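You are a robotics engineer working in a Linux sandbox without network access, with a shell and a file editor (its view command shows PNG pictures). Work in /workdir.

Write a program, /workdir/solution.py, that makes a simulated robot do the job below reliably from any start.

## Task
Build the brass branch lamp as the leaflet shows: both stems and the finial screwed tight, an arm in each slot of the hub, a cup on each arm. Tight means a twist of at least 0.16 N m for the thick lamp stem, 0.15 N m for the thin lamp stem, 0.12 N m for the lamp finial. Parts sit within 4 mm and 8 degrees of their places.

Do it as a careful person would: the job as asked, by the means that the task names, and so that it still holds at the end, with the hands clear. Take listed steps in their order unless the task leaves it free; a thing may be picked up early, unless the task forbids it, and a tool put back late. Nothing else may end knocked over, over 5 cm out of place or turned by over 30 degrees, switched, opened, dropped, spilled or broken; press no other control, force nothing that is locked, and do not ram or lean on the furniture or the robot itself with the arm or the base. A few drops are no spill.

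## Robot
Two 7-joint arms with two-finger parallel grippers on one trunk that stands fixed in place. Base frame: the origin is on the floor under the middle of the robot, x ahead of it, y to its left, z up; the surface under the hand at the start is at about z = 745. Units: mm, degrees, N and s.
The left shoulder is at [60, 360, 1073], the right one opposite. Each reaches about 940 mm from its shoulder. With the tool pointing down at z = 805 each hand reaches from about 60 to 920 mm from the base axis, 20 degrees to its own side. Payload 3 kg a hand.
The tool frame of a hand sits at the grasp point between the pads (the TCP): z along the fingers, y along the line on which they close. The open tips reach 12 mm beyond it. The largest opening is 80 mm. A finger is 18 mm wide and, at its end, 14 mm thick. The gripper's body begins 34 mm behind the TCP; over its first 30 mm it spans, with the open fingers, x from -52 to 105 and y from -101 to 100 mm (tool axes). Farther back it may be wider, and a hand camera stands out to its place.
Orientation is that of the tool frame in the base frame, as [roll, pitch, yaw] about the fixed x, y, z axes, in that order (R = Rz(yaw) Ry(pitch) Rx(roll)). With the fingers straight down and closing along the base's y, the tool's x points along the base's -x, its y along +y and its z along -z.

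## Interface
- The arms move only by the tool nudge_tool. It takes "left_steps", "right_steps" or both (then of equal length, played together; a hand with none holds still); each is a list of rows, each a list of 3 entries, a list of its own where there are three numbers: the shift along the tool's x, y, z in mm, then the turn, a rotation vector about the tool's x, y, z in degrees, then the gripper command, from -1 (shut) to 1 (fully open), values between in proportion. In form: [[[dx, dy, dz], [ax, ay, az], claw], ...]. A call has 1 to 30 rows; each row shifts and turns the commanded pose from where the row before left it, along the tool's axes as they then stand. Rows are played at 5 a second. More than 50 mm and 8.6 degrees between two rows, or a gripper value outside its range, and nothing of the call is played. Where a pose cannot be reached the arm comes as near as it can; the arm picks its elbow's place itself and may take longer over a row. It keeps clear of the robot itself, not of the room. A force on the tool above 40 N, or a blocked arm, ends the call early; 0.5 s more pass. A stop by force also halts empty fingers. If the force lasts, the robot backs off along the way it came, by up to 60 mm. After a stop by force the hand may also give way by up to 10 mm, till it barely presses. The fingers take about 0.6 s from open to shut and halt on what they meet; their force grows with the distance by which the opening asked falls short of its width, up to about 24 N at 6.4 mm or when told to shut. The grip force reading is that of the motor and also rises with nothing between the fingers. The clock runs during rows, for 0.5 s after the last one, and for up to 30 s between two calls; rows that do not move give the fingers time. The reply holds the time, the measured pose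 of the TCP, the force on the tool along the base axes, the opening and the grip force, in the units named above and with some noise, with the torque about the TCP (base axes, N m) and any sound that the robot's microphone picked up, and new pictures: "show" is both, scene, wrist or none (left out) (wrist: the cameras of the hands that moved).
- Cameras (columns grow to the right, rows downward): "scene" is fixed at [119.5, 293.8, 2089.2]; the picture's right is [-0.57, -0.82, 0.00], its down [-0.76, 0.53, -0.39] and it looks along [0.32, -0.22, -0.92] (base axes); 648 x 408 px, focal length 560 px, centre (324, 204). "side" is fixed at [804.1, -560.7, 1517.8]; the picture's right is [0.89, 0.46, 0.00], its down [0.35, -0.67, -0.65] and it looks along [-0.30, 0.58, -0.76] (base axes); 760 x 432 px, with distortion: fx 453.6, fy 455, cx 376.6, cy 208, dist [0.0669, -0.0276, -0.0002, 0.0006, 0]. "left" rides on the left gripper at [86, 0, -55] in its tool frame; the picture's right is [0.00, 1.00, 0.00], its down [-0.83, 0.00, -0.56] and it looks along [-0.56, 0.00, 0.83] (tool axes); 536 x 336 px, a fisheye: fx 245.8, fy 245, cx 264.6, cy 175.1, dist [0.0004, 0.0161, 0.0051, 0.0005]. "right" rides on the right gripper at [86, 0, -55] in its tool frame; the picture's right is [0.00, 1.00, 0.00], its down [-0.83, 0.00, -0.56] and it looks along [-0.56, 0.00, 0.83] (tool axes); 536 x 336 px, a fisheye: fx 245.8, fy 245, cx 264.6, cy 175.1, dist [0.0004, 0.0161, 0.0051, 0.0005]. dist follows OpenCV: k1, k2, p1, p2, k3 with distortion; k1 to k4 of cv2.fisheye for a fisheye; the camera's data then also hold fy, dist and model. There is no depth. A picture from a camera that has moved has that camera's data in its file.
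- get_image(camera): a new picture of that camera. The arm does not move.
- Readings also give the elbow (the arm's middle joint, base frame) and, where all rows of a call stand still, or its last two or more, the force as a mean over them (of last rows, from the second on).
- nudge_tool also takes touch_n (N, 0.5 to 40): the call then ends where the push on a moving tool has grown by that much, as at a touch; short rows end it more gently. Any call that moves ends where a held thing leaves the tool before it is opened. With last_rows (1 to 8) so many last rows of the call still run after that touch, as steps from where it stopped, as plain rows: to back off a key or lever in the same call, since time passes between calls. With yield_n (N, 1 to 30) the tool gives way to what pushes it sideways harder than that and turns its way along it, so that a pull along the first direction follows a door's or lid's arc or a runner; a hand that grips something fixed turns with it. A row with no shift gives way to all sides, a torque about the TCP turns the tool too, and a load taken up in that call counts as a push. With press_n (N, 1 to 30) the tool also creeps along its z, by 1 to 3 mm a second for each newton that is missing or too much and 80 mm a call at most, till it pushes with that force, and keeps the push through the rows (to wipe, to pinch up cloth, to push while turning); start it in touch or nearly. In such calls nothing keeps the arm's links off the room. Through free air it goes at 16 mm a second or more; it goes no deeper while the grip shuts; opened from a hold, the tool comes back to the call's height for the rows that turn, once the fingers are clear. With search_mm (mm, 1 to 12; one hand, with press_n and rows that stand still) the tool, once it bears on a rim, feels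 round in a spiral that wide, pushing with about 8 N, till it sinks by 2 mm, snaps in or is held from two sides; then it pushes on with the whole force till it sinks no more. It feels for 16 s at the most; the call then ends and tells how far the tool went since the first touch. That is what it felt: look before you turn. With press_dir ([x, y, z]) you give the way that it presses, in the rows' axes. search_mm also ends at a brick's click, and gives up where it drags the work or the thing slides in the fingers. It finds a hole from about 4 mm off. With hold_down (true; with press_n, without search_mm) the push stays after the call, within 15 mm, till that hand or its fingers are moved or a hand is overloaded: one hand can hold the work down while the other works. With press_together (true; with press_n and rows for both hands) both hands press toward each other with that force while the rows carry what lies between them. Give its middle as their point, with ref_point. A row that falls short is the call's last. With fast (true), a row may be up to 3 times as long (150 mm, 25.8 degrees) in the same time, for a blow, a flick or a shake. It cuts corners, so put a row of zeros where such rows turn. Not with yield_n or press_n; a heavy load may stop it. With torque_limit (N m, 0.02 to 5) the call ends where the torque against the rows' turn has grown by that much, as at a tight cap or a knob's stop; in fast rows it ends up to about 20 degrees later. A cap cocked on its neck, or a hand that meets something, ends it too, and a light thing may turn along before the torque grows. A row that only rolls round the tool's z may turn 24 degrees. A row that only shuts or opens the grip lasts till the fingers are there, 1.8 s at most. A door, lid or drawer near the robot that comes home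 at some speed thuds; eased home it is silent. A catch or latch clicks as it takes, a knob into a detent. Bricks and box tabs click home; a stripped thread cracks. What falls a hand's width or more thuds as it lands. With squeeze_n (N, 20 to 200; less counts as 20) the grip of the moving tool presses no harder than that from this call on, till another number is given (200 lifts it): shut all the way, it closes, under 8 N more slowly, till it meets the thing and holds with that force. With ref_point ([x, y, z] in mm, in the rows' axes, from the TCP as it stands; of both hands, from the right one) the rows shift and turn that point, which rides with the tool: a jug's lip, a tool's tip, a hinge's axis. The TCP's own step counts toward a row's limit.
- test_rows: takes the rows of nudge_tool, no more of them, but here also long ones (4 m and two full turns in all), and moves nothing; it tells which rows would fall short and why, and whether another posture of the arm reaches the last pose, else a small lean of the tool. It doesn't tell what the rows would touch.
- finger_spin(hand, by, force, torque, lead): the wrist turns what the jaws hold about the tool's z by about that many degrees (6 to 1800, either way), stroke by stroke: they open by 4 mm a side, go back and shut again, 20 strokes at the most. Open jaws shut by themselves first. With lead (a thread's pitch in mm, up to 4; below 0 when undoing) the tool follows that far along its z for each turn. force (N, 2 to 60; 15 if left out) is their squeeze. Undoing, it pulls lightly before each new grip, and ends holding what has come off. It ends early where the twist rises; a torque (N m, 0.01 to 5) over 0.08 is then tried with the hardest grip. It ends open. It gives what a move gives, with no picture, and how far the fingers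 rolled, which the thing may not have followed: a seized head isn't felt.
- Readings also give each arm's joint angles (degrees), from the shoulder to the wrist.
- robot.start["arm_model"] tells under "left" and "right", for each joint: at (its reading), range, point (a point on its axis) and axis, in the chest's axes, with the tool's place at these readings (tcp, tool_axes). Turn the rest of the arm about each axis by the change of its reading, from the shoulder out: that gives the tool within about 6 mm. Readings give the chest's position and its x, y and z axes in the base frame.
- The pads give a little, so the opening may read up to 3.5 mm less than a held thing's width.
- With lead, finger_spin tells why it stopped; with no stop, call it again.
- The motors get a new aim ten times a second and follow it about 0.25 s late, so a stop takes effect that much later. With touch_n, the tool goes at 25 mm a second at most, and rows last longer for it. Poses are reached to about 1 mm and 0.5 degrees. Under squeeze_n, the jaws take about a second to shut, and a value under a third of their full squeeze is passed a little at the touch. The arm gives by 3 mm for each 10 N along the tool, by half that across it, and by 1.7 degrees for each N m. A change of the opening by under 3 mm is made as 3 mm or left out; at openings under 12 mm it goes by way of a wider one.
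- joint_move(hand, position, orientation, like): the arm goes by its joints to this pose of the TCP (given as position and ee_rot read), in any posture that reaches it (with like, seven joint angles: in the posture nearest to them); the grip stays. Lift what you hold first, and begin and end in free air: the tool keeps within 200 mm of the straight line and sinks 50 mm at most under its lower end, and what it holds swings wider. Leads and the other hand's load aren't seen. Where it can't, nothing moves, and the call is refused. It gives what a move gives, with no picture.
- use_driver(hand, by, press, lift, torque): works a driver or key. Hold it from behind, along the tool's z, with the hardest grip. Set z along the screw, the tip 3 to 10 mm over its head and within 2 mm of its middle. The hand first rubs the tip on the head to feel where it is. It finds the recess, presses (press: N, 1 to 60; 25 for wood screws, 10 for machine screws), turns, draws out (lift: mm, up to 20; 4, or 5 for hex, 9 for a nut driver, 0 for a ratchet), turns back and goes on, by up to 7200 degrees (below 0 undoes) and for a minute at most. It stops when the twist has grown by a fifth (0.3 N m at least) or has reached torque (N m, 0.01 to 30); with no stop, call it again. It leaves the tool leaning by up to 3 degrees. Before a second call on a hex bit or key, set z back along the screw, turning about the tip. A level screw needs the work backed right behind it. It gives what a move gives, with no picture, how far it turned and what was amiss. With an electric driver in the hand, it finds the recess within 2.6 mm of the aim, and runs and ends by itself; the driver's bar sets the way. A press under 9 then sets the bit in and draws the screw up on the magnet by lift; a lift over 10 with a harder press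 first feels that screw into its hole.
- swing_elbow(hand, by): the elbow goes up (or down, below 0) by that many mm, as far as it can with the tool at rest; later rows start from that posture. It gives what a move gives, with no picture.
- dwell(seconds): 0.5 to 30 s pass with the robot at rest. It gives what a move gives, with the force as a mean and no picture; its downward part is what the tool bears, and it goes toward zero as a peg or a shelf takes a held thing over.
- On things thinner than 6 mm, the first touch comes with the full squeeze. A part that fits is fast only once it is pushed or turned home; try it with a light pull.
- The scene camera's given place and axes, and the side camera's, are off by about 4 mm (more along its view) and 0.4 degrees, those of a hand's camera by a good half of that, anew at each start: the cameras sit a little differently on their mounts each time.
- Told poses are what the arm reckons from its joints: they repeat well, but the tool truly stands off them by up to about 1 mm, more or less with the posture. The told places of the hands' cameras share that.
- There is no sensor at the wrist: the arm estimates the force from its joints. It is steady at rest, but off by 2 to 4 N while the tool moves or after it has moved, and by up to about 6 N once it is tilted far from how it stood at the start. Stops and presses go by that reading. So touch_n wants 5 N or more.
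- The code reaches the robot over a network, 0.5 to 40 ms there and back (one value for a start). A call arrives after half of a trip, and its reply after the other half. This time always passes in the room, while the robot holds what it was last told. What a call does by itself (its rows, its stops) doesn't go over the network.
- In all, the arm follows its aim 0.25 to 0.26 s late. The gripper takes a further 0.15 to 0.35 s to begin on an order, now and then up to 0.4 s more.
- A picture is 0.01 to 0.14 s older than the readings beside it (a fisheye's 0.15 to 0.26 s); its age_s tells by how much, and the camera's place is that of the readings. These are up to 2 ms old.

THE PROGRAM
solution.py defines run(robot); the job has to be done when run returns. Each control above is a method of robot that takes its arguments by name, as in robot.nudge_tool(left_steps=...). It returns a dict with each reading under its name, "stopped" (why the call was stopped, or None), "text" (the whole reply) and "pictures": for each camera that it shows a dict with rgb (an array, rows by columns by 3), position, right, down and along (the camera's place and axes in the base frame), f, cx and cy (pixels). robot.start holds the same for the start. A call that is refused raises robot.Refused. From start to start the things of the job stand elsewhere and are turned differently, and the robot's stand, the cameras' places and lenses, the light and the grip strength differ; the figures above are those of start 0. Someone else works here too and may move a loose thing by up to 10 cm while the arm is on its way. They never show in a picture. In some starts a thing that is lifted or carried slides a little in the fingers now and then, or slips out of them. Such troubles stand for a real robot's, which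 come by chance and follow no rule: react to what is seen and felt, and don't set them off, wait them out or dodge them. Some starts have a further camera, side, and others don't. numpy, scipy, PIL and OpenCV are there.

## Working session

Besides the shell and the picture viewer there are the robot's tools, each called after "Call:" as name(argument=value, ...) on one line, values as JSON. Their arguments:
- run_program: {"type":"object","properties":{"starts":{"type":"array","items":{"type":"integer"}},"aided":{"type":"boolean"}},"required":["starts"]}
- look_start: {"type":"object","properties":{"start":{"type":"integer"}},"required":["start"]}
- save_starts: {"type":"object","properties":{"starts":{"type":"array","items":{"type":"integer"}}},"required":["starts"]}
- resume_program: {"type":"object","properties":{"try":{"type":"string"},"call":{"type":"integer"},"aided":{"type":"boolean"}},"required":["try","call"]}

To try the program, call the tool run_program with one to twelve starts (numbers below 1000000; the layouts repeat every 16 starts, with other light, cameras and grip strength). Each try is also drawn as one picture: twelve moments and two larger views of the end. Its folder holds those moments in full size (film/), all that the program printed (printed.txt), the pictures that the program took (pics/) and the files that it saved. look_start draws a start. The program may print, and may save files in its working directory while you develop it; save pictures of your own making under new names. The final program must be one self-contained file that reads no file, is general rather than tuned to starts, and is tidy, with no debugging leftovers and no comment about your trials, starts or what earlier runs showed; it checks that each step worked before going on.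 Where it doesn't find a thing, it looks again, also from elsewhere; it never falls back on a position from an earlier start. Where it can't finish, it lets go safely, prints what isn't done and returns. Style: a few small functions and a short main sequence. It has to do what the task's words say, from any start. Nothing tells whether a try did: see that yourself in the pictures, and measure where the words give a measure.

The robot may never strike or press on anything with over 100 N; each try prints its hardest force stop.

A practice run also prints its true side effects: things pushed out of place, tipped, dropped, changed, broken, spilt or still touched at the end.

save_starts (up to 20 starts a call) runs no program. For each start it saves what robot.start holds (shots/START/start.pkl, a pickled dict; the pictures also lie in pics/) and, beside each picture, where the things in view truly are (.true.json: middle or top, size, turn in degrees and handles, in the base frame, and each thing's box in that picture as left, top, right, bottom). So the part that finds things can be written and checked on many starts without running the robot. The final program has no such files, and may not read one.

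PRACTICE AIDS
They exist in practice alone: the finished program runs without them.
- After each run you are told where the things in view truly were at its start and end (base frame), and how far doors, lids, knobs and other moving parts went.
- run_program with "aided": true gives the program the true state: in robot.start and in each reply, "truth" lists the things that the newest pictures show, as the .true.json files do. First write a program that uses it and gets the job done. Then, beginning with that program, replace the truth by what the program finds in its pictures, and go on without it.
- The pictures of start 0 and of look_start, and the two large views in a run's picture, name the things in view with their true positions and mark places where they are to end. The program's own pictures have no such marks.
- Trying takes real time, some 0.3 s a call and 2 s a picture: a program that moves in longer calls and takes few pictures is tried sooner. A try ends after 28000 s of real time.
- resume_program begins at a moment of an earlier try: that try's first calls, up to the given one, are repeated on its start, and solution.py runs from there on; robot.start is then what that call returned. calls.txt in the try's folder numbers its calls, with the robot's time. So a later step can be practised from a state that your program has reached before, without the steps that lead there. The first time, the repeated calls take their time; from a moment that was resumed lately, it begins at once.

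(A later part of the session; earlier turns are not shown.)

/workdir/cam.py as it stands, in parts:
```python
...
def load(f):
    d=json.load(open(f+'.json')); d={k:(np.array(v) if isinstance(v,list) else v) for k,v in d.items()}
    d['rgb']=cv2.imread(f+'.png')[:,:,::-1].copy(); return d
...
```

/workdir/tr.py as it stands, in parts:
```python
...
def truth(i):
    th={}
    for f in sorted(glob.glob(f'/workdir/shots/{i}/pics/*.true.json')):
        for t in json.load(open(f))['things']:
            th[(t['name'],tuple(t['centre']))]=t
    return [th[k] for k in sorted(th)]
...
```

View /workdir/start0/pics/000_scene.png

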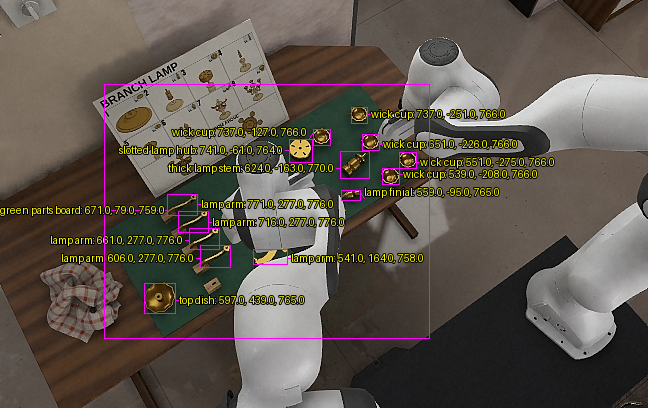

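View /workdir/start0/pics/000_side.png

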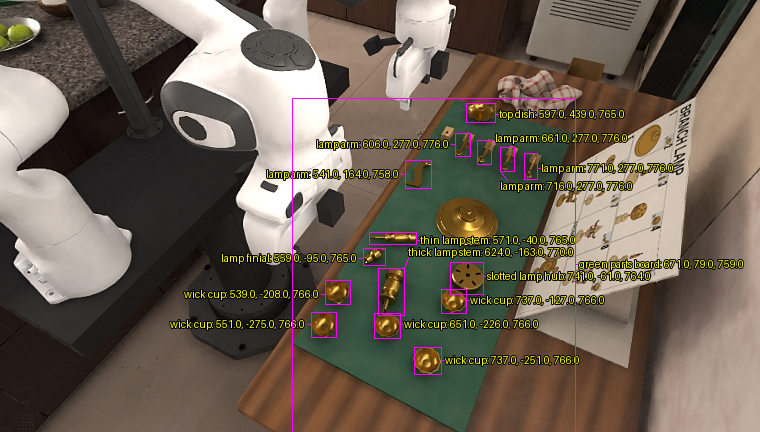

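```bash
cd /workdir && cat tr.py && python3 -c "
from tr import truth
for t in truth(0): print(t)
" && ls runs runs/003_start0/pics | head -120
```

```text
import json,glob,pickle
def truth(i):
    th={}
    for f in sorted(glob.glob(f'/workdir/shots/{i}/pics/*.true.json')):
        for t in json.load(open(f))['things']:
            th[(t['name'],tuple(t['centre']))]=t
    return [th[k] for k in sorted(th)]
if __name__=='__main__':
  for i in range(16):
    s=pickle.load(open(f'shots/{i}/start.pkl','rb'))
    print('---',i,s['left_position'],s['left_ee_rot'],s['right_position'],s['chest position'],s['chest axes'][0])
    for t in truth(i):
        print('  ',t['name'][:14].ljust(14),[int(x) for x in t['centre']],[int(x) for x in t['size']],int(t['yaw']),t['tilt'],[int(x) for x in t['foot_top_z']],{k:v for k,v in t.items() if k not in('name','centre','size','yaw','tilt','foot_top_z','box')} or '')
{'name': 'green parts board', 'centre': [671.0, 79.0, 759.0], 'size': [800.0, 320.0, 28.0], 'yaw': -90.0, 'tilt': 0, 'foot_top_z': [745.0, 773.0], 'box': [292, 98, 575, 436]}
{'name': 'lamp arm', 'centre': [541.0, 164.0, 758.0], 'size': [83.0, 16.0, 45.0], 'yaw': 100.0, 'tilt': 90, 'foot_top_z': [747.0, 770.0], 'box': [405, 160, 431, 188]}
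{'name': 'lamp arm', 'centre': [606.0, 277.0, 776.0], 'size': [83.0, 16.0, 45.0], 'yaw': -90.0, 'tilt': 2, 'foot_top_z': [752.0, 799.0], 'box': [455, 133, 470, 156]}
{'name': 'lamp arm', 'centre': [661.0, 277.0, 776.0], 'size': [83.0, 16.0, 45.0], 'yaw': -90.0, 'tilt': 2, 'foot_top_z': [752.0, 799.0], 'box': [477, 140, 491, 164]}
{'name': 'lamp arm', 'centre': [716.0, 277.0, 776.0], 'size': [83.0, 16.0, 45.0], 'yaw': -90.0, 'tilt': 2, 'foot_top_z': [752.0, 799.0], 'box': [500, 147, 514, 171]}
{'name': 'lamp arm', 'centre': [771.0, 277.0, 776.0], 'size': [83.0, 16.0, 45.0], 'yaw': -90.0, 'tilt': 2, 'foot_top_z': [752.0, 799.0], 'box': [524, 153, 537, 179]}
{'name': 'lamp finial', 'centre': [559.0, -95.0, 765.0], 'size': [25.0, 25.0, 48.0], 'yaw': 66.0, 'tilt': 92, 'foot_top_z': [752.0, 779.0], 'box': [363, 248, 385, 265]}
{'name': 'slotted lamp hub', 'centre': [741.0, -61.0, 764.0], 'size': [60.0, 59.0, 22.0], 'yaw': -90.0, 'tilt': 0, 'foot_top_z': [753.0, 775.0], 'box': [450, 262, 483, 294]}
{'name': 'thick lamp stem', 'centre': [624.0, -163.0, 770.0], 'size': [36.0, 34.0, 90.0], 'yaw': 11.0, 'tilt': 90, 'foot_top_z': [753.0, 787.0], 'box': [378, 268, 404, 315]}
{'name': 'thin lamp stem', 'centre': [571.0, -40.0, 765.0], 'size': [25.0, 25.0, 94.0], 'yaw': -154.0, 'tilt': 90, 'foot_top_z': [753.0, 778.0], 'box': [369, 232, 416, 244]}
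{'name': 'top dish', 'centre': [597.0, 439.0, 765.0], 'size': [72.0, 68.0, 24.0], 'yaw': -173.0, 'tilt': 0, 'foot_top_z': [753.0, 777.0], 'box': [466, 103, 495, 122]}
{'name': 'wick cup', 'centre': [539.0, -208.0, 766.0], 'size': [44.0, 42.0, 27.0], 'yaw': 165.0, 'tilt': 0, 'foot_top_z': [753.0, 780.0], 'box': [325, 280, 350, 304]}
{'name': 'wick cup', 'centre': [551.0, -275.0, 766.0], 'size': [44.0, 42.0, 27.0], 'yaw': -159.0, 'tilt': 0, 'foot_top_z': [753.0, 780.0], 'box': [311, 312, 336, 337]}
{'name': 'wick cup', 'centre': [651.0, -226.0, 766.0], 'size': [44.0, 42.0, 27.0], 'yaw': 109.0, 'tilt': 0, 'foot_top_z': [753.0, 780.0], 'box': [374, 313, 400, 338]}
{'name': 'wick cup', 'centre': [737.0, -251.0, 766.0], 'size': [44.0, 42.0, 27.0], 'yaw': -107.0, 'tilt': 0, 'foot_top_z': [753.0, 780.0], 'box': [414, 347, 441, 374]}
{'name': 'wick cup', 'centre': [737.0, -127.0, 766.0], 'size': [44.0, 42.0, 27.0], 'yaw': 16.0, 'tilt': 0, 'foot_top_z': [753.0, 780.0], 'box': [441, 289, 466, 313]}
runs:
002_start11
003_start0
004_start14
005_start14
006_start11
007_start11
008_start11
009_start11
010_start1
010_start11
010_start12
010_start13
010_start14
010_start15
010_start2
010_start4
010_start6
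010_start7
010_start8
010_start9
011_start11
012_start11
013_start11
014_start11
015_start11

runs/003_start0/pics:
000_left.json
000_left.png
000_right.json
000_right.png
000_scene.json
000_scene.png
000_side.json
000_side.png
006_right.json
006_right.png
009_right.json
009_right.png
013_right.json
013_right.png
016_right.json
016_right.png
020_right.json
020_right.png
023_right.json
023_right.png
027_right.json
027_right.png
030_right.json
030_right.png
034_right.json
034_right.png
039_right.json
039_right.png
042_right.json
042_right.png
046_right.json
046_right.png
051_left.json
051_left.png
054_left.json
054_left.png
058_left.json
058_left.png
062_left.json
062_left.png
065_left.json
065_left.png
069_left.json
069_left.png
072_left.json
072_left.png
077_left.json
077_left.png
082_left.json
082_left.png
085_left.json
085_left.png
090_left.json
090_left.png
095_left.json
095_left.png
```

```bash
cd /workdir && ls v && python3 tr.py | grep -v -e cup -e board | cut -c1-100
```

```text
a.png
all_left_0.png
all_left_1.png
all_right_0.png
all_right_1.png
all_scene_0.png
all_scene_1.png
all_side_0.png
all_side_1.png
b.png
ba.pkl
leaf.png
left0.png
res.pkl
side0.png
--- 0 [526.8, 140.5, 1000.2] [-180.0, 0.0, 180.0] [526.2, -237.1, 997.2] [-0.1, 0.0, 1073.0] [1.0, -
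   green parts bo [671, 79, 759] [800, 320, 28] -90 0 [745, 773] 
   lamp arm       [541, 164, 758] [83, 16, 45] 100 90 [747, 770] 
   lamp arm       [606, 277, 776] [83, 16, 45] -90 2 [752, 799] 
   lamp arm       [661, 277, 776] [83, 16, 45] -90 2 [752, 799] 
   lamp arm       [716, 277, 776] [83, 16, 45] -90 2 [752, 799] 
   lamp arm       [771, 277, 776] [83, 16, 45] -90 2 [752, 799] 
   lamp finial    [559, -95, 765] [25, 25, 48] 66 92 [752, 779] 
   slotted lamp h [741, -61, 764] [60, 59, 22] -90 0 [753, 775] 
   thick lamp ste [624, -163, 770] [36, 34, 90] 11 90 [753, 787] 
   thin lamp stem [571, -40, 765] [25, 25, 94] -154 90 [753, 778] 
   top dish       [597, 439, 765] [72, 68, 24] -173 0 [753, 777] 
--- 1 [645.7, 180.4, 998.0] [180.0, 0.1, -180.0] [443.5, -319.4, 1075.2] [-0.0, -0.0, 1073.2] [1.0, 
   lamp arm       [520, 75, 756] [83, 16, 45] 17 88 [742, 770] 
   lamp arm       [545, 289, 767] [83, 16, 45] 162 14 [735, 799] 
   lamp arm       [548, 217, 758] [83, 16, 45] -156 90 [747, 770] 
   lamp arm       [716, 277, 776] [83, 16, 45] -90 2 [752, 799] 
   lamp arm       [790, 281, 758] [83, 16, 45] -119 90 [747, 770] 
   lamp finial    [603, -79, 765] [25, 25, 48] 67 92 [750, 780] 
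   lamp foot      [691, 79, 773] [132, 132, 41] -90 0 [753, 794] 
   slotted lamp h [765, -100, 764] [60, 59, 22] -170 0 [753, 775] 
   thick lamp ste [612, -179, 770] [36, 34, 90] 131 90 [753, 787] 
   thin lamp stem [675, -120, 765] [25, 25, 94] -57 90 [751, 780] 
   top dish       [562, 411, 765] [72, 68, 24] 157 0 [753, 777] 
--- 2 [486.9, 244.5, 1011.7] [180.0, 0.0, -180.0] [497.2, -263.7, 1031.6] [-0.0, -0.1, 1073.0] [1.0,
   green parts bo [671, 129, 759] [800, 320, 28] -90 0 [745, 773] 
   lamp arm       [524, 382, 755] [83, 16, 45] -123 90 [747, 763] 
   lamp arm       [543, 177, 758] [83, 16, 45] -135 90 [747, 770] 
   lamp arm       [586, 261, 758] [83, 16, 45] -147 90 [747, 770] 
   lamp arm       [661, 327, 776] [83, 16, 45] -90 2 [752, 799] 
   lamp arm       [716, 327, 776] [83, 16, 45] -90 2 [752, 799] 
   lamp finial    [622, -6, 765] [25, 25, 48] -130 92 [752, 779] 
   slotted lamp h [524, -46, 764] [60, 59, 22] -16 0 [753, 775] 
   thick lamp ste [533, -212, 770] [36, 34, 90] 53 89 [752, 788] 
   thin lamp stem [663, -46, 765] [25, 25, 94] 154 90 [753, 778] 
   top dish       [599, 495, 765] [72, 68, 24] -148 0 [753, 777] 
--- 3 [577.9, 186.5, 1100.5] [180.0, 0.0, -180.0] [488.4, -207.3, 1050.0] [0.0, -0.1, 1073.0] [1.0, 
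   lamp arm       [418, 435, 755] [83, 16, 45] -92 90 [747, 763] 
   lamp arm       [463, 205, 758] [83, 16, 45] 155 90 [747, 770] 
   lamp arm       [561, 277, 776] [83, 16, 45] -90 2 [752, 799] 
   lamp arm       [616, 277, 776] [83, 16, 45] -90 2 [752, 799] 
   lamp arm       [674, 412, 758] [83, 16, 45] -87 90 [747, 770] 
   lamp finial    [669, -110, 765] [25, 25, 48] 6 92 [752, 779] 
   lamp foot      [591, 79, 773] [132, 132, 41] -90 0 [753, 794] 
   slotted lamp h [641, -61, 764] [60, 59, 22] -90 0 [753, 775] 
   thick lamp ste [595, -127, 770] [36, 34, 90] -64 90 [753, 787] 
   thin lamp stem [453, -47, 765] [25, 25, 94] 157 90 [753, 778] 
   top dish       [480, 420, 765] [72, 68, 24] -7 0 [753, 777] 
--- 4 [658.3, 218.2, 1035.9] [180.0, 0.0, 179.9] [531.4, -259.5, 1088.4] [-0.1, -0.1, 1073.2] [1.0, 
   lamp arm       [417, 283, 758] [83, 16, 45] 120 90 [747, 769] 
   lamp arm       [462, 246, 758] [83, 16, 45] -95 90 [747, 770] 
   lamp arm       [486, 149, 758] [83, 16, 45] -150 90 [747, 770] 
   lamp arm       [486, 315, 778] [83, 16, 45] 176 90 [766, 790] 
   lamp arm       [634, 333, 774] [83, 16, 45] -40 2 [751, 798] 
   lamp finial    [429, -47, 765] [25, 25, 48] -178 92 [750, 780] 
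   lamp leaflet   [839, 113, 878] [420, 193, 265] -91 0 [745, 1010] 
   slotted lamp h [597, -61, 764] [60, 59, 22] 156 0 [753, 775] 
   thick lamp ste [614, -272, 770] [36, 34, 90] -52 90 [753, 787] 
   thin lamp stem [531, -111, 800] [25, 25, 94] -90 0 [753, 847] 
   top dish       [522, 389, 765] [72, 68, 24] 82 0 [753, 777] 
--- 5 [622.3, 253.8, 1084.1] [180.0, 0.0, 180.0] [519.9, -291.6, 1025.2] [0.0, 0.2, 1072.8] [1.0, -0
   lamp arm       [428, 395, 755] [83, 16, 45] -134 90 [747, 763] 
   lamp arm       [468, 168, 758] [83, 16, 45] -114 90 [747, 770] 
   lamp arm       [506, 277, 776] [83, 16, 45] -90 2 [752, 799] 
   lamp arm       [561, 277, 776] [83, 16, 45] -90 2 [752, 799] 
   lamp arm       [671, 277, 776] [83, 16, 45] -90 2 [752, 799] 
   lamp finial    [481, -105, 765] [25, 25, 48] -9 92 [752, 779] 
   lamp foot      [591, 79, 773] [132, 132, 41] -90 0 [753, 794] 
   slotted lamp h [600, -84, 764] [60, 59, 22] -139 0 [753, 775] 
   thick lamp ste [510, -165, 770] [36, 34, 90] 64 90 [753, 787] 
   thin lamp stem [463, -35, 765] [25, 25, 94] 142 90 [753, 778] 
   top dish       [541, 409, 765] [72, 68, 24] -90 0 [753, 777] 
--- 6 [653.0, 152.0, 1032.3] [-180.0, 0.0, 180.0] [496.2, -314.2, 1031.1] [0.1, 0.1, 1072.9] [1.0, -
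   lamp arm       [458, 125, 754] [83, 16, 45] -1 90 [734, 774] 
   lamp arm       [474, 53, 758] [83, 16, 45] -85 90 [747, 770] 
   lamp arm       [666, 227, 776] [83, 16, 45] -90 2 [752, 799] 
   lamp arm       [695, 320, 758] [83, 16, 45] -4 90 [747, 770] 
   lamp arm       [721, 227, 776] [83, 16, 45] -90 2 [752, 799] 
   lamp finial    [525, -177, 765] [25, 25, 48] 56 92 [750, 780] 
   lamp foot      [641, 29, 773] [132, 132, 41] -90 0 [753, 794] 
   slotted lamp h [651, -122, 764] [60, 59, 22] 92 0 [753, 775] 
   thick lamp ste [555, -292, 770] [36, 34, 90] 100 90 [753, 787] 
   thin lamp stem [676, -336, 765] [25, 25, 94] 110 90 [751, 780] 
   top dish       [510, 380, 765] [72, 68, 24] -16 0 [753, 777] 
--- 7 [667.1, 201.7, 1059.1] [180.0, 0.0, -180.0] [554.7, -355.6, 1030.6] [0.1, -0.1, 1073.0] [1.0, 
   lamp arm       [514, 225, 755] [83, 16, 45] 36 85 [740, 771] 
   lamp arm       [528, 177, 758] [83, 16, 45] -99 90 [747, 770] 
   lamp arm       [606, 277, 776] [83, 16, 45] -90 2 [752, 799] 
   lamp arm       [798, 431, 758] [83, 16, 45] -140 87 [746, 770] 
   lamp arm       [814, 264, 758] [83, 16, 45] 117 90 [747, 770] 
   lamp finial    [609, -101, 765] [25, 25, 48] 141 92 [750, 780] 
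   lamp foot      [691, 79, 773] [132, 132, 41] -90 0 [753, 794] 
   slotted lamp h [707, -79, 764] [60, 59, 22] 45 0 [753, 775] 
   thick lamp ste [637, -234, 770] [36, 34, 90] 91 90 [753, 787] 
   thin lamp stem [605, -42, 765] [25, 25, 94] 45 90 [751, 780] 
   top dish       [578, 436, 765] [72, 68, 24] 50 0 [753, 777] 
--- 8 [520.3, 159.3, 1040.1] [-180.0, 0.0, -180.0] [576.6, -382.5, 1049.2] [0.1, 0.2, 1073.0] [1.0, 
   lamp arm       [465, 149, 756] [83, 16, 45] 46 83 [740, 771] 
   lamp arm       [487, 117, 757] [83, 16, 45] 44 78 [743, 771] 
   lamp arm       [517, 7, 758] [83, 16, 45] 171 90 [747, 770] 
   lamp arm       [721, 227, 776] [83, 16, 45] -90 2 [752, 799] 
   lamp arm       [739, 364, 758] [83, 16, 45] -91 90 [747, 770] 
   lamp finial    [580, -225, 765] [25, 25, 48] 82 92 [750, 780] 
   lamp foot      [641, 29, 773] [132, 132, 41] -90 0 [753, 794] 
   slotted lamp h [705, -218, 764] [60, 59, 22] -171 0 [753, 775] 
   thick lamp ste [521, -101, 798] [36, 34, 90] -90 0 [753, 843] 
   thin lamp stem [673, -346, 765] [25, 25, 94] 0 90 [751, 780] 
   top dish       [539, 379, 765] [72, 68, 24] -36 0 [753, 777] 
--- 9 [479.6, 71.7, 1033.8] [-180.0, 0.0, 180.0] [539.5, -344.4, 1031.8] [-0.0, 0.0, 1072.9] [1.0, 0
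   green parts bo [671, -21, 759] [800, 320, 28] -90 0 [745, 773] 
   lamp arm       [532, 168, 758] [83, 16, 45] 127 90 [747, 770] 
   lamp arm       [606, 177, 776] [83, 16, 45] -90 2 [752, 799] 
   lamp arm       [661, 177, 776] [83, 16, 45] -90 2 [752, 799] 
   lamp arm       [716, 177, 776] [83, 16, 45] -90 2 [752, 799] 
   lamp arm       [771, 177, 776] [83, 16, 45] -90 2 [752, 799] 
   lamp finial    [757, -300, 765] [25, 25, 48] -148 92 [752, 779] 
   slotted lamp h [741, -142, 764] [60, 59, 22] -31 0 [753, 775] 
   thick lamp ste [571, -151, 798] [36, 34, 90] -90 0 [753, 843] 
   thin lamp stem [603, -391, 765] [25, 25, 94] 171 90 [753, 778] 
   top dish       [627, 337, 765] [72, 68, 24] -179 0 [753, 777] 
--- 10 [482.6, 48.2, 1030.5] [-179.9, 0.0, -180.0] [529.5, -355.6, 1048.5] [0.1, 0.0, 1073.0] [1.0, 
   lamp arm       [451, 227, 776] [83, 16, 45] -90 2 [752, 799] 
   lamp arm       [460, 110, 758] [83, 16, 45] 170 90 [747, 770] 
   lamp arm       [524, 290, 758] [83, 16, 45] -46 90 [747, 770] 
   lamp arm       [616, 227, 776] [83, 16, 45] -90 2 [752, 799] 
   lamp arm       [702, 301, 758] [83, 16, 45] -96 90 [747, 770] 
   lamp finial    [638, -222, 765] [25, 25, 48] 176 92 [752, 779] 
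   lamp foot      [591, 29, 773] [132, 132, 41] -90 0 [753, 794] 
   slotted lamp h [603, -135, 764] [60, 59, 22] -81 0 [753, 775] 
   thick lamp ste [453, -202, 770] [36, 34, 90] -70 90 [753, 787] 
   thin lamp stem [605, -274, 765] [25, 25, 94] 6 90 [753, 778] 
   top dish       [506, 379, 765] [72, 68, 24] 86 0 [753, 777] 
--- 11 [606.8, 116.8, 996.9] [180.0, 0.0, -180.0] [448.5, -330.7, 1050.0] [0.1, -0.2, 1072.9] [1.0, 
   lamp arm       [513, 274, 756] [83, 16, 45] 84 70 [739, 772] 
   lamp arm       [518, 143, 756] [83, 16, 45] -4 91 [742, 770] 
   lamp arm       [540, 214, 767] [83, 16, 45] -133 14 [735, 799] 
   lamp arm       [716, 227, 776] [83, 16, 45] -90 2 [752, 799] 
   lamp arm       [771, 227, 776] [83, 16, 45] -90 2 [752, 799] 
   lamp finial    [612, -92, 765] [25, 25, 48] 39 92 [750, 780] 
   lamp foot      [691, 29, 773] [132, 132, 41] -90 0 [753, 794] 
   slotted lamp h [718, -152, 764] [60, 59, 22] -67 0 [753, 775] 
   thick lamp ste [571, -101, 798] [36, 34, 90] -90 0 [753, 843] 
   thin lamp stem [631, -161, 800] [25, 25, 94] -90 0 [753, 847] 
   top dish       [596, 366, 765] [72, 68, 24] -111 0 [753, 777] 
--- 12 [637.3, 255.5, 1088.6] [-180.0, 0.0, -180.0] [496.0, -217.9, 1033.7] [0.0, 0.1, 1073.1] [1.0,
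   lamp arm       [424, 320, 757] [83, 16, 45] -25 94 [742, 772] 
   lamp arm       [459, 142, 758] [83, 16, 45] -123 90 [747, 770] 
   lamp arm       [561, 327, 776] [83, 16, 45] -90 2 [752, 799] 
   lamp arm       [616, 327, 776] [83, 16, 45] -90 2 [752, 799] 
   lamp arm       [690, 358, 767] [83, 16, 45] -125 14 [735, 799] 
   lamp finial    [444, -73, 765] [25, 25, 48] 37 92 [750, 780] 
   lamp leaflet   [841, 193, 878] [420, 193, 265] -89 0 [745, 1010] 
   slotted lamp h [592, -41, 764] [60, 59, 22] 166 0 [753, 775] 
   thick lamp ste [475, 0, 770] [36, 34, 90] 66 90 [753, 787] 
   thin lamp stem [674, -64, 765] [25, 25, 94] 12 90 [751, 780] 
   top dish       [524, 452, 765] [72, 68, 24] -154 0 [753, 777] 
--- 13 [581.4, 182.6, 1028.0] [180.0, 0.0, 180.0] [627.3, -292.2, 1065.5] [0.1, 0.0, 1073.1] [1.0, -
   lamp arm       [476, 140, 758] [83, 16, 45] -51 99 [741, 775] 
   lamp arm       [489, 466, 758] [83, 16, 45] -56 90 [747, 770] 
   lamp arm       [536, 207, 758] [83, 16, 45] 162 90 [747, 770] 
   lamp arm       [565, 324, 758] [83, 16, 45] 67 90 [747, 770] 
   lamp arm       [693, 386, 758] [83, 16, 45] -65 90 [747, 770] 
   lamp finial    [634, -213, 765] [25, 25, 48] -167 92 [752, 779] 
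   lamp foot      [641, 129, 773] [132, 132, 41] -90 0 [753, 794] 
   slotted lamp h [625, -1, 764] [60, 59, 22] -25 0 [753, 775] 
   thick lamp ste [497, 7, 770] [36, 34, 90] 160 90 [753, 787] 
   thin lamp stem [546, -56, 765] [25, 25, 94] 61 90 [753, 778] 
   top dish       [557, 472, 765] [72, 68, 24] 73 0 [753, 777] 
--- 14 [571.0, 245.5, 1053.0] [180.0, 0.0, 180.0] [590.7, -302.8, 1023.8] [0.2, 0.0, 1073.1] [1.0, -
   lamp arm       [417, 132, 757] [83, 16, 45] -57 105 [736, 779] 
   lamp arm       [420, 213, 767] [83, 16, 45] 97 14 [735, 799] 
   lamp arm       [518, 279, 758] [83, 16, 45] 9 90 [747, 770] 
   lamp arm       [616, 277, 776] [83, 16, 45] -90 2 [752, 799] 
   lamp arm       [671, 277, 776] [83, 16, 45] -90 2 [752, 799] 
   lamp finial    [664, -270, 765] [25, 25, 48] 172 92 [752, 779] 
   lamp foot      [591, 79, 773] [132, 132, 41] -90 0 [753, 794] 
   slotted lamp h [663, -46, 764] [60, 59, 22] -65 0 [753, 775] 
   thick lamp ste [516, -38, 770] [36, 34, 90] -121 90 [753, 787] 
   thin lamp stem [593, -110, 765] [25, 25, 94] 38 90 [753, 778] 
   top dish       [527, 398, 765] [72, 68, 24] -27 0 [753, 777] 
--- 15 [480.1, 70.1, 1024.5] [-180.0, 0.0, -180.0] [489.6, -267.1, 1050.2] [-0.2, 0.1, 1073.1] [1.0,
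   lamp arm       [468, 116, 756] [83, 16, 45] -27 95 [740, 773] 
   lamp arm       [479, 161, 758] [83, 16, 45] 134 90 [747, 770] 
   lamp arm       [556, 227, 776] [83, 16, 45] -90 2 [752, 799] 
   lamp arm       [611, 227, 776] [83, 16, 45] -90 2 [752, 799] 
   lamp arm       [688, 289, 758] [83, 16, 45] 107 90 [747, 770] 
   lamp finial    [472, -276, 765] [25, 25, 48] 104 92 [750, 780] 
   lamp foot      [641, 29, 773] [132, 132, 41] -90 0 [753, 794] 
   slotted lamp h [585, -103, 764] [60, 59, 22] 3 0 [753, 775] 
   thick lamp ste [518, -178, 770] [36, 34, 90] 127 90 [753, 787] 
   thin lamp stem [628, -245, 765] [25, 25, 94] 130 90 [751, 780] 
   top dish       [591, 359, 765] [72, 68, 24] -90 0 [753, 777] 
```

View /workdir/v/leaf.png

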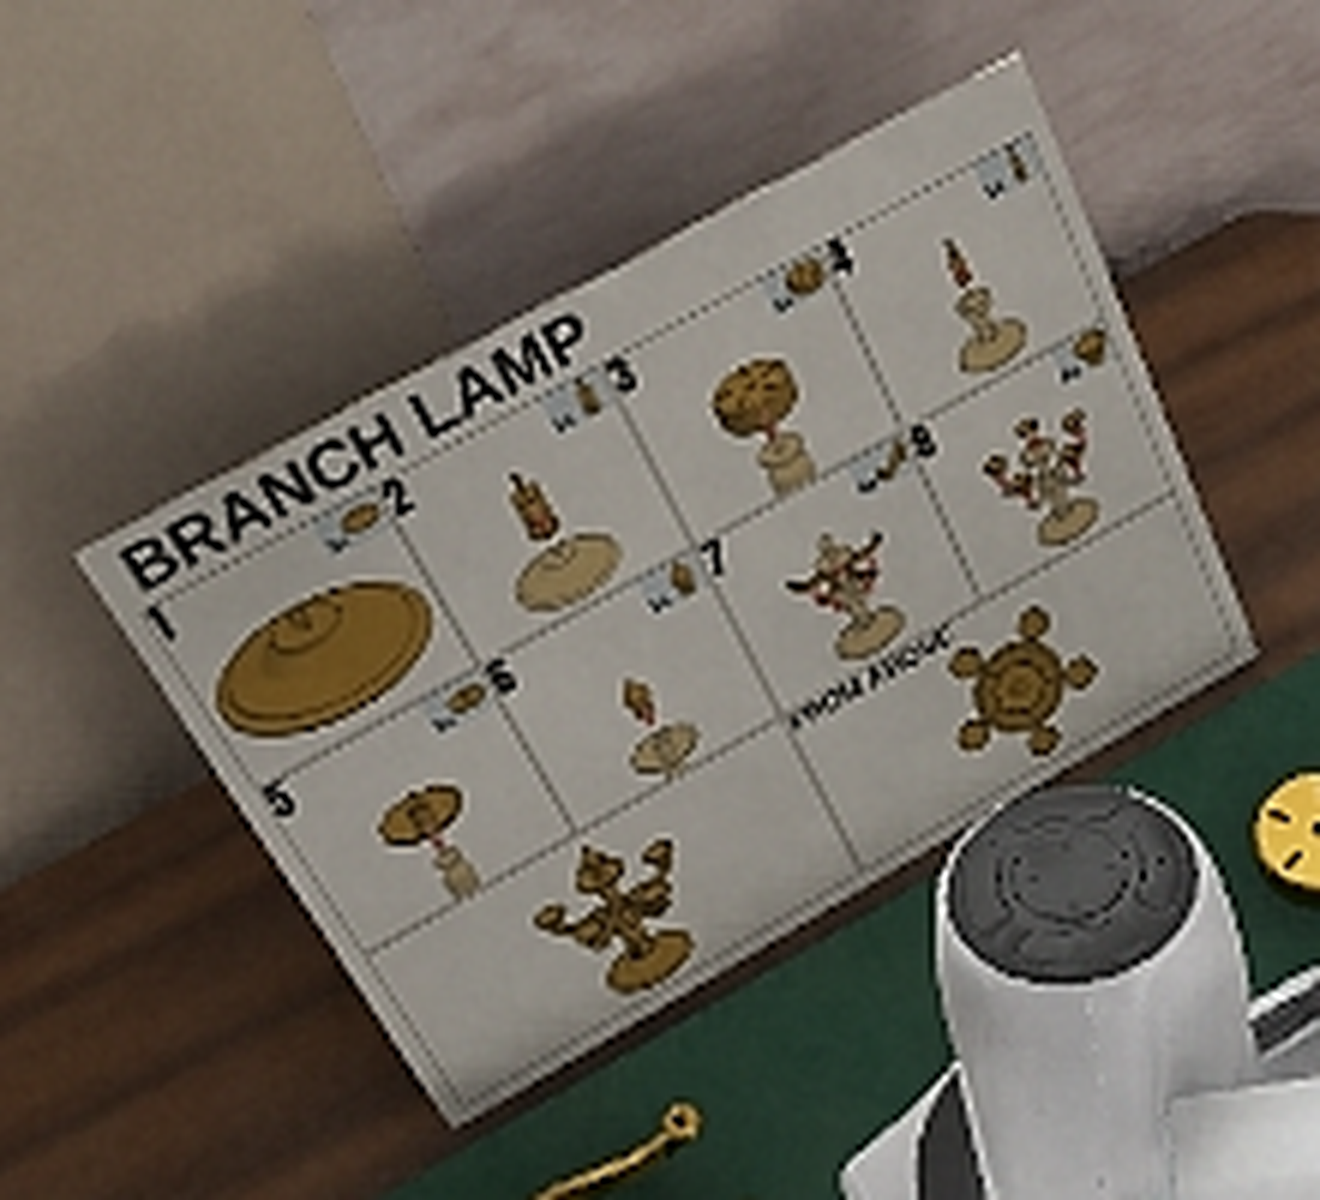

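View /workdir/v/a.png

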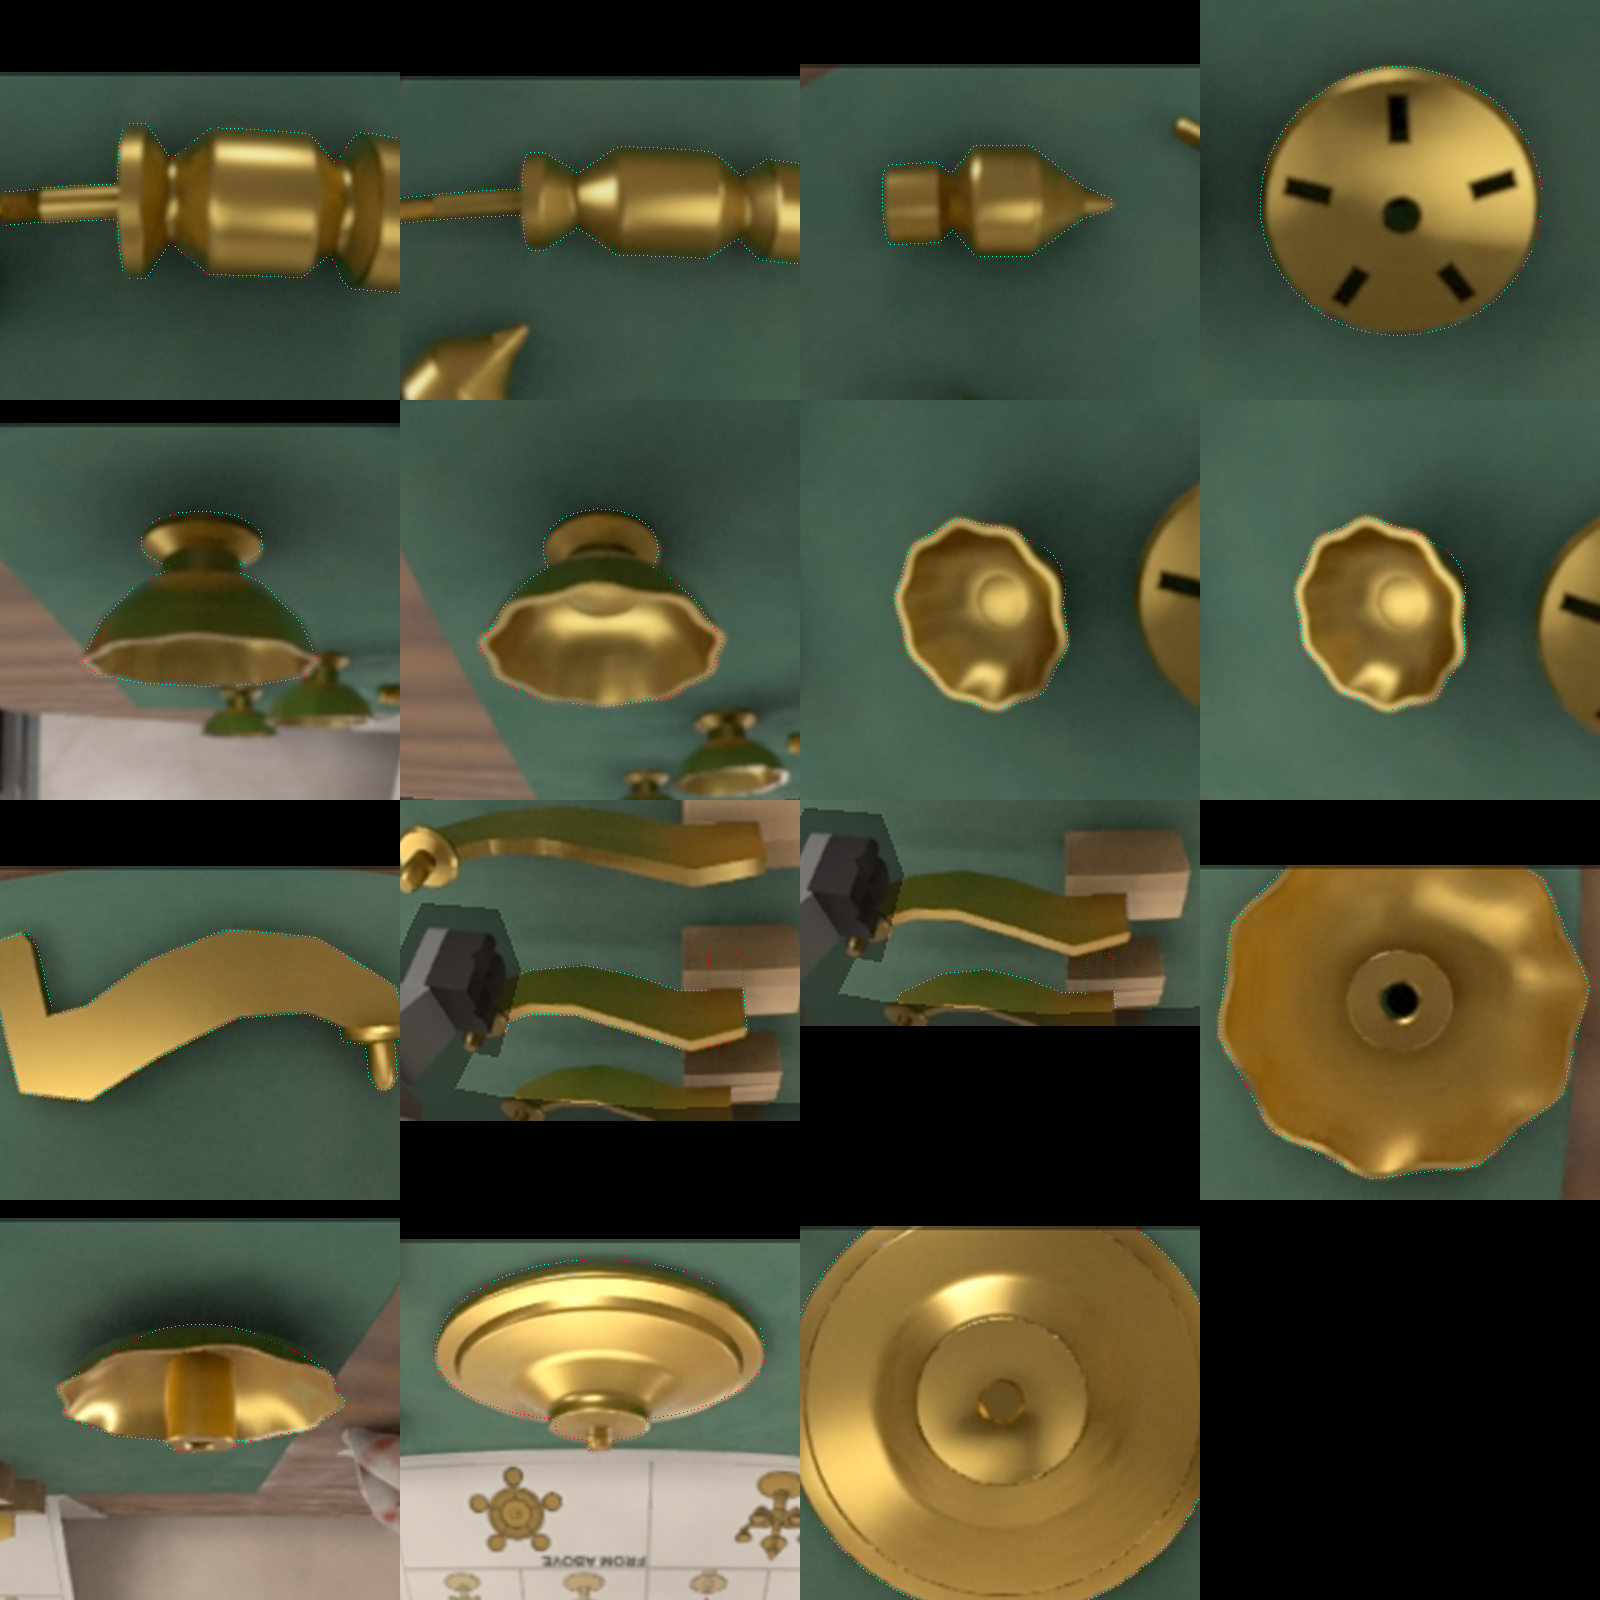

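```bash
cd /workdir && cat ba.py && cat runs/010_start1/solution.py | tail -50; cat mont.py; python3 -c "
import pickle
s=pickle.load(open('shots/0/start.pkl','rb')); print(s['arm_model']); print(s.keys())"
```

```text
exec(open('src/a_geom.py').read()+open('src/b_vision.py').read()+open('dev_shapes.py').read()+open('src/b_search.py').read())
import pickle,copy,sys
res=pickle.load(open('v/res.pkl','rb'))
items=[]; CAMS=[]
def upright(k,T):
    if k!='arm' and T[2,2]>.95: return shift(*apply(T,SHAPES[k].middle)[:2],753)@turn(Z,np.degrees(np.arctan2(T[1,0],T[0,0]))),[9,9,.05,.05,.05,20]
    return T,[9,9,9,9,9,9]
for s,(ch,parts) in res.items():
    cams,vs,b=dataset(s)
    for c,e in zip(cams.values(),ch): c.camera_error=twist(e); c.e=e.copy(); c.s=s; CAMS.append(c)
    for k,T in parts:
        T,d=upright(k,T)
        near=[v for v in vs['left']+vs['right'] if norm(v.told[:3,3]-T[:3,3])<340]
        items.append([k,T,d,near,s])
P='runs/003_start0/pics/'
cams={'left':Cam(),'right':Cam()}
for c,e in zip(cams.values(),([2,0,0,0,0,0],[-2,0,0,0,0,0])): c.e=np.array(e,float); c.camera_error=twist(c.e); c.s=0; CAMS.append(c)
V=lambda *n:[loadview(P+x,cams[x[4:]]) for x in n]
def lying(k,c,a): return shift(*c)@turn(Z,a)@turn(Y,90)@shift(*-SHAPES[k].middle)
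for k,T,vs in [('thick',lying('thick',[624,-163,770],-79),V('006_right','009_right','042_right')),
('thin',lying('thin',[571,-40,765],-154),V('013_right','016_right')),
('finial',lying('finial',[559,-95,765],66),V('020_right','023_right')),
('hub',shift(741,-61,753),V('027_right','030_right','034_right','077_left')),
('cup',shift(551,-275,753)@turn(Z,-159+90),V('042_right','046_right','039_right')),
('cup',shift(737,-127,753)@turn(Z,16+90),V('027_right','030_right','034_right')),
('arm',shift(541,164,758)@turn(Z,100)@turn(X,90),V('051_left','054_left','058_left','062_left')),
('arm',shift(661,277,776)@turn(Z,-90)@turn(Y,2),V('065_left','095_left')),
('arm',shift(716,277,776)@turn(Z,-90)@turn(Y,2),V('065_left','095_left')),
('dish',shift(597,439,753)@turn(Z,-173+90),V('069_left','072_left')),
('foot',shift(691,79,753),V('077_left','082_left','085_left','034_right'))]:
    T,d=upright(k,T); items.append([k,T,d,vs,0])
FIX={('arm','u0'),('arm','vb'),('thick','z9'),('thin','z9'),('finial','z9')}
names=[(k,n) for k in PAR for n in PAR[k]]; P0=copy.deepcopy(PAR)
nC,nI,nS=len(CAMS),len(items),len(names); N=6*nC+6*nI+nS+nC
bias=np.zeros(nC); D=np.zeros((nI,6))
for it,reach in enumerate((10,8,6,4,4,3,3,3,3,3)):
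    SHAPES={k:build(k,p) for k,p in PAR.items()} if it else SHAPES
    dV={}
    for k in PAR:
        dV[k]=np.array([(build(k,{**PAR[k],n:PAR[k][n]+.01}).corners-SHAPES[k].corners)/.01 for n in PAR[k]])
    H=np.zeros((N,N)); g=np.zeros(N); stats={k:[] for k in PAR}
    def prior(i,sig,val): H[i,i]+=1/sig**2; g[i]-=val/sig**2
    for ci,c in enumerate(CAMS):
        for j in range(6): prior(6*ci+j,[3,3,3,.4,.4,.4][j],c.e[j])
        prior(N-nC+ci,.3,bias[ci])
    for si,(k,n) in enumerate(names): prior(6*nC+6*nI+si,.02 if (k,n) in FIX and k=='arm' else .3,PAR[k][n]-P0[k][n])
    for ii,(k,T,d,vs,s) in enumerate(items):
        for j in range(6): prior(6*nC+6*ii+j,d[j]/3,D[ii,j])
        s0=6*nC+6*nI+names.index((k,list(PAR[k])[0]))
        for v in vs:
            e,sl,pts,good,seen=measure(v,SHAPES[k],T,reach)
            if len(e)<10 or (it>2 and good<.4*seen): continue
            a,b,sh=outline.last; w=measure.last[3]; ci=CAMS.index(v.hand); e=e-w*bias[ci]
            Js=np.einsum('pnc,nc->np',sh*dV[k][:,a]+(1-sh)*dV[k][:,b],sl@T[:3,:3])*(it>2)
            J=np.hstack([-twist_slopes(sl,pts,v.frame),twist_slopes(sl,pts,pose(position=T[:3,3])),Js,w[:,None]*(it>2)])
            idx=np.r_[6*ci:6*ci+6,6*nC+6*ii:6*nC+6*ii+6,s0:s0+len(PAR[k]),N-nC+ci]
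            H[np.ix_(idx,idx)]+=J.T@J; g[idx]+=J.T@e; stats[k]+=list(np.abs(measure.last[2]-bias[ci])[w>0])
    x=np.linalg.solve(H,g)
    for ci,c in enumerate(CAMS): c.e+=x[6*ci:6*ci+6]; c.camera_error=twist(c.e)
    for ii,item in enumerate(items):
        dx=x[6*nC+6*ii:][:6]; D[ii]+=dx; T=item[1]; item[1]=pose(turn(dx[3:])[:3,:3]@T[:3,:3],T[:3,3]+dx[:3])
    for si,(k,n) in enumerate(names): PAR[k][n]+=x[6*nC+6*nI+si]
    bias+=x[N-nC:]
    print(it,{k:round(float(np.median(v)),2) for k,v in stats.items()})
for k in PAR: print(k,{n:round(float(v),2) for n,v in PAR[k].items()})
print('bias',bias)
for c in CAMS: print(c.s,c.e)
pickle.dump((PAR,[(c.s,c.e) for c in CAMS],[(k,T,s) for k,T,d,vs,s in items]),open('v/ba.pkl','wb'))
from mont import mont
ims=[]
for k,T,d,vs,s in items:
    if s==0:
      for v in vs[:2 if k in('cup','dish','foot') else 1]: ims.append(draw(v,[(SHAPES[k],T)],s=2,roi=(apply(T,SHAPES[k].middle),200)))
mont(ims,'v/a.png',4)
    def grip(s,w,**k):
        s.g=w/40-1; s.play(s.still(3),**k); s.say('grip')
    def pic(s,cam=None):
        return s.r.get_image(camera=cam or s.n)
    def search(s,n=10,mm=4,**k):
        s.play(s.still(3),press_n=n,search_mm=mm,**k); s.sync(); s.say('search')
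    def spin(s,**k):
        s.last=s.r.finger_spin(hand=s.n,**k); s.sync(); s.g=s.last[s.n+'_grip_width']/40-1; s.say('spin')
    def view(h,t,yaw,dist,el=90,off=0):
        d=rot(Z,yaw)@np.array([np.cos(np.radians(el)),0,-np.sin(np.radians(el))])
        Rm=rot(Z,yaw)@DOWN@rot(Y,el-56-off)
        h.go(np.array(t)-d*dist-Rm@[86,0,-55],Rm,wait=2)
        return h.pic()
CAM=np.array([86,0,-55.])
def run(robot):
    L=H(robot,'left'); R=H(robot,'right')
    t0=time.time()
    c=robot.start['pictures']['scene']
    rgb=c['rgb'].astype(float); m=((rgb[...,1]>1.25*rgb[...,0])&(rgb[...,1]>1.1*rgb[...,2])).astype(np.uint8)
    pts=[]
    for n in ('left','right'):
        c=robot.start['pictures'][n]
        gx,gy=np.meshgrid(np.arange(300,1000,4.),np.arange(-600,700,4.))
        P=np.stack([gx,gy,gx*0+753],-1)
        Q=(P-c['position'])@np.array([c['right'],c['down'],c['along']]).T
        r=np.hypot(Q[...,0],Q[...,1])+1e-9; th=np.arctan2(r,Q[...,2]); t2=th*th; k=c['dist']
        d=th*(1+t2*(k[0]+t2*(k[1]+t2*(k[2]+t2*k[3]))))/r
        im=cv2.remap(c['rgb'],(c['cx']+c['f']*Q[...,0]*d).astype('f'),(c['cy']+c['fy']*Q[...,1]*d).astype('f'),1).astype(float)
        m=((im[...,1]>1.25*im[...,0]+3)&(im[...,1]>1.1*im[...,2])).astype(np.uint8)
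        m=cv2.morphologyEx(m,cv2.MORPH_OPEN,np.ones((5,5),np.uint8))
        pts.append(P[m>0])
    pts=np.vstack(pts); lo=np.percentile(pts,0.3,0); hi=np.percentile(pts,99.7,0); xb,yb=(lo+hi)[:2]/2; print('board',lo,hi,xb,yb)
    def both(a,b,fast=False):
        ra=L.rows(*a,deg=23 if fast else 8); rb=R.rows(*b,deg=23 if fast else 8); n=max(len(ra),len(rb))+2
        ra+=L.still(n-len(ra)); rb+=R.still(n-len(rb))
        L.last=R.last=robot.nudge_tool(left_steps=ra,right_steps=rb,show='wrist')
        print(L.last['t'],L.last['stopped'],L.p-a[0],R.p-b[0],list(L.last['pictures']))
    def v(x,y,el):
        Rm=DOWN@rot(Y,el-56); return np.array([xb+x,yb+y,985])-Rm@CAM,Rm
    both(v(-110,110,75),v(-110,-310,75))
    both(v(-40,110,58),v(-40,-310,58))
    both(v(-40,310,58),v(-40,-110,58))
    both(v(-110,310,75),v(-110,-110,75))
    pl=np.array([xb-60,yb+270,890]); pr=np.array([xb-60,yb-230,890])
    both((pl,DOWN),(pr,DOWN))
    for a in (90,0,-90):
        both((pl,rot(Z,a)@DOWN),(pr,rot(Z,a)@DOWN),True)
    L.g=R.g=-1
    both((pl,rot(Z,-90)@DOWN),(pr,rot(Z,-90)@DOWN))
    print('real',time.time()-t0)
import sys,glob,numpy as np,cv2
def mont(files,out,cols=3,scale=1.0,crop=None):
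    ims=[]
    for f in files:
        im=cv2.imread(f) if isinstance(f,str) else f
        if crop: im=im[crop[1]:crop[3],crop[0]:crop[2]]
        im=cv2.resize(im,None,fx=scale,fy=scale,interpolation=cv2.INTER_CUBIC if scale>1 else cv2.INTER_AREA)
        if isinstance(f,str): cv2.putText(im,f.split('/')[-1][:-4],(3,14),0,0.5,(0,255,255),1)
        ims.append(im)
    h=max(i.shape[0] for i in ims); w=max(i.shape[1] for i in ims)
    ims=[np.pad(i,((0,h-i.shape[0]),(0,w-i.shape[1]),(0,0))) for i in ims]
    while len(ims)%cols: ims.append(ims[0]*0)
    cv2.imwrite(out,np.vstack([np.hstack(ims[i:i+cols]) for i in range(0,len(ims),cols)]))
if __name__=='__main__':
    mont(sys.argv[4:],sys.argv[1],int(sys.argv[2]),float(sys.argv[3]))
{'left': {'at': [20.1, -0.45, 5.07, 130.27, 0.04, 50.17, 25.13], 'range': [[-164.0, 164.0], [-99.0, 99.0], [-164.0, 164.0], [6.0, 174.0], [-164.0, 164.0], [-33.0, 179.0], [-209.0, 119.0]], 'point': [[60.0, 360.0, 0.0], [60.0, 360.0, 0.0], [57.6, 360.9, 316.0], [132.3, 325.8, 316.6], [447.1, 178.0, 134.1], [447.1, 178.0, 134.1], [526.8, 140.6, 27.1]], 'axis': [[0.0, 0.0, -1.0], [0.3436, 0.9391, 0.0], [0.0074, -0.0027, -1.0], [0.4253, 0.9051, 0.0007], [-0.6953, 0.3262, 0.6404], [0.4248, 0.9053, 0.0001], [-0.0001, -0.0001, 1.0]], 'slides': [False, False, False, False, False, False, False], 'tcp': [526.8, 140.6, -72.9], 'tool_axes': [[-1.0, 0.0002, -0.0001], [0.0002, 1.0, 0.0001], [0.0001, 0.0001, -1.0]]}, 'right': {'at': [9.4, -5.61, 5.34, 136.83, 0.7, 48.83, 14.21], 'range': [[-164.0, 164.0], [-99.0, 99.0], [-164.0, 164.0], [6.0, 174.0], [-164.0, 164.0], [-33.0, 179.0], [-209.0, 119.0]], 'point': [[60.0, -360.0, 0.0], [60.0, -360.0, 0.0], [29.5, -365.0, 314.5], [108.9, -344.1, 322.5], [441.2, -258.6, 131.4], [441.2, -258.6, 131.4], [526.4, -237.0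, 24.3]], 'axis': [[0.0, 0.0, 1.0], [-0.1633, 0.9866, 0.0], [-0.0965, -0.016, 0.9952], [-0.254, 0.9672, -0.0091], [0.7288, 0.1852, -0.6592], [-0.2462, 0.9692, 0.0001], [-0.0012, -0.0002, -1.0]], 'slides': [False, False, False, False, False, False, False], 'tcp': [526.3, -237.0, -75.7], 'tool_axes': [[-1.0, -0.0007, 0.0012], [-0.0007, 1.0, -0.0002], [-0.0012, -0.0002, -1.0]]}}
dict_keys(['stopped', 'text', 't', 'left_position', 'left_ee_rot', 'left_force', 'left_wrist_torque', 'left_grip_width', 'left_grasp_force', 'left_joint angles', 'left_elbow', 'right_position', 'right_ee_rot', 'right_force', 'right_wrist_torque', 'right_grip_width', 'right_grasp_force', 'right_joint angles', 'right_elbow', 'chest position', 'chest axes', 'pictures', 'arm_model'])
```

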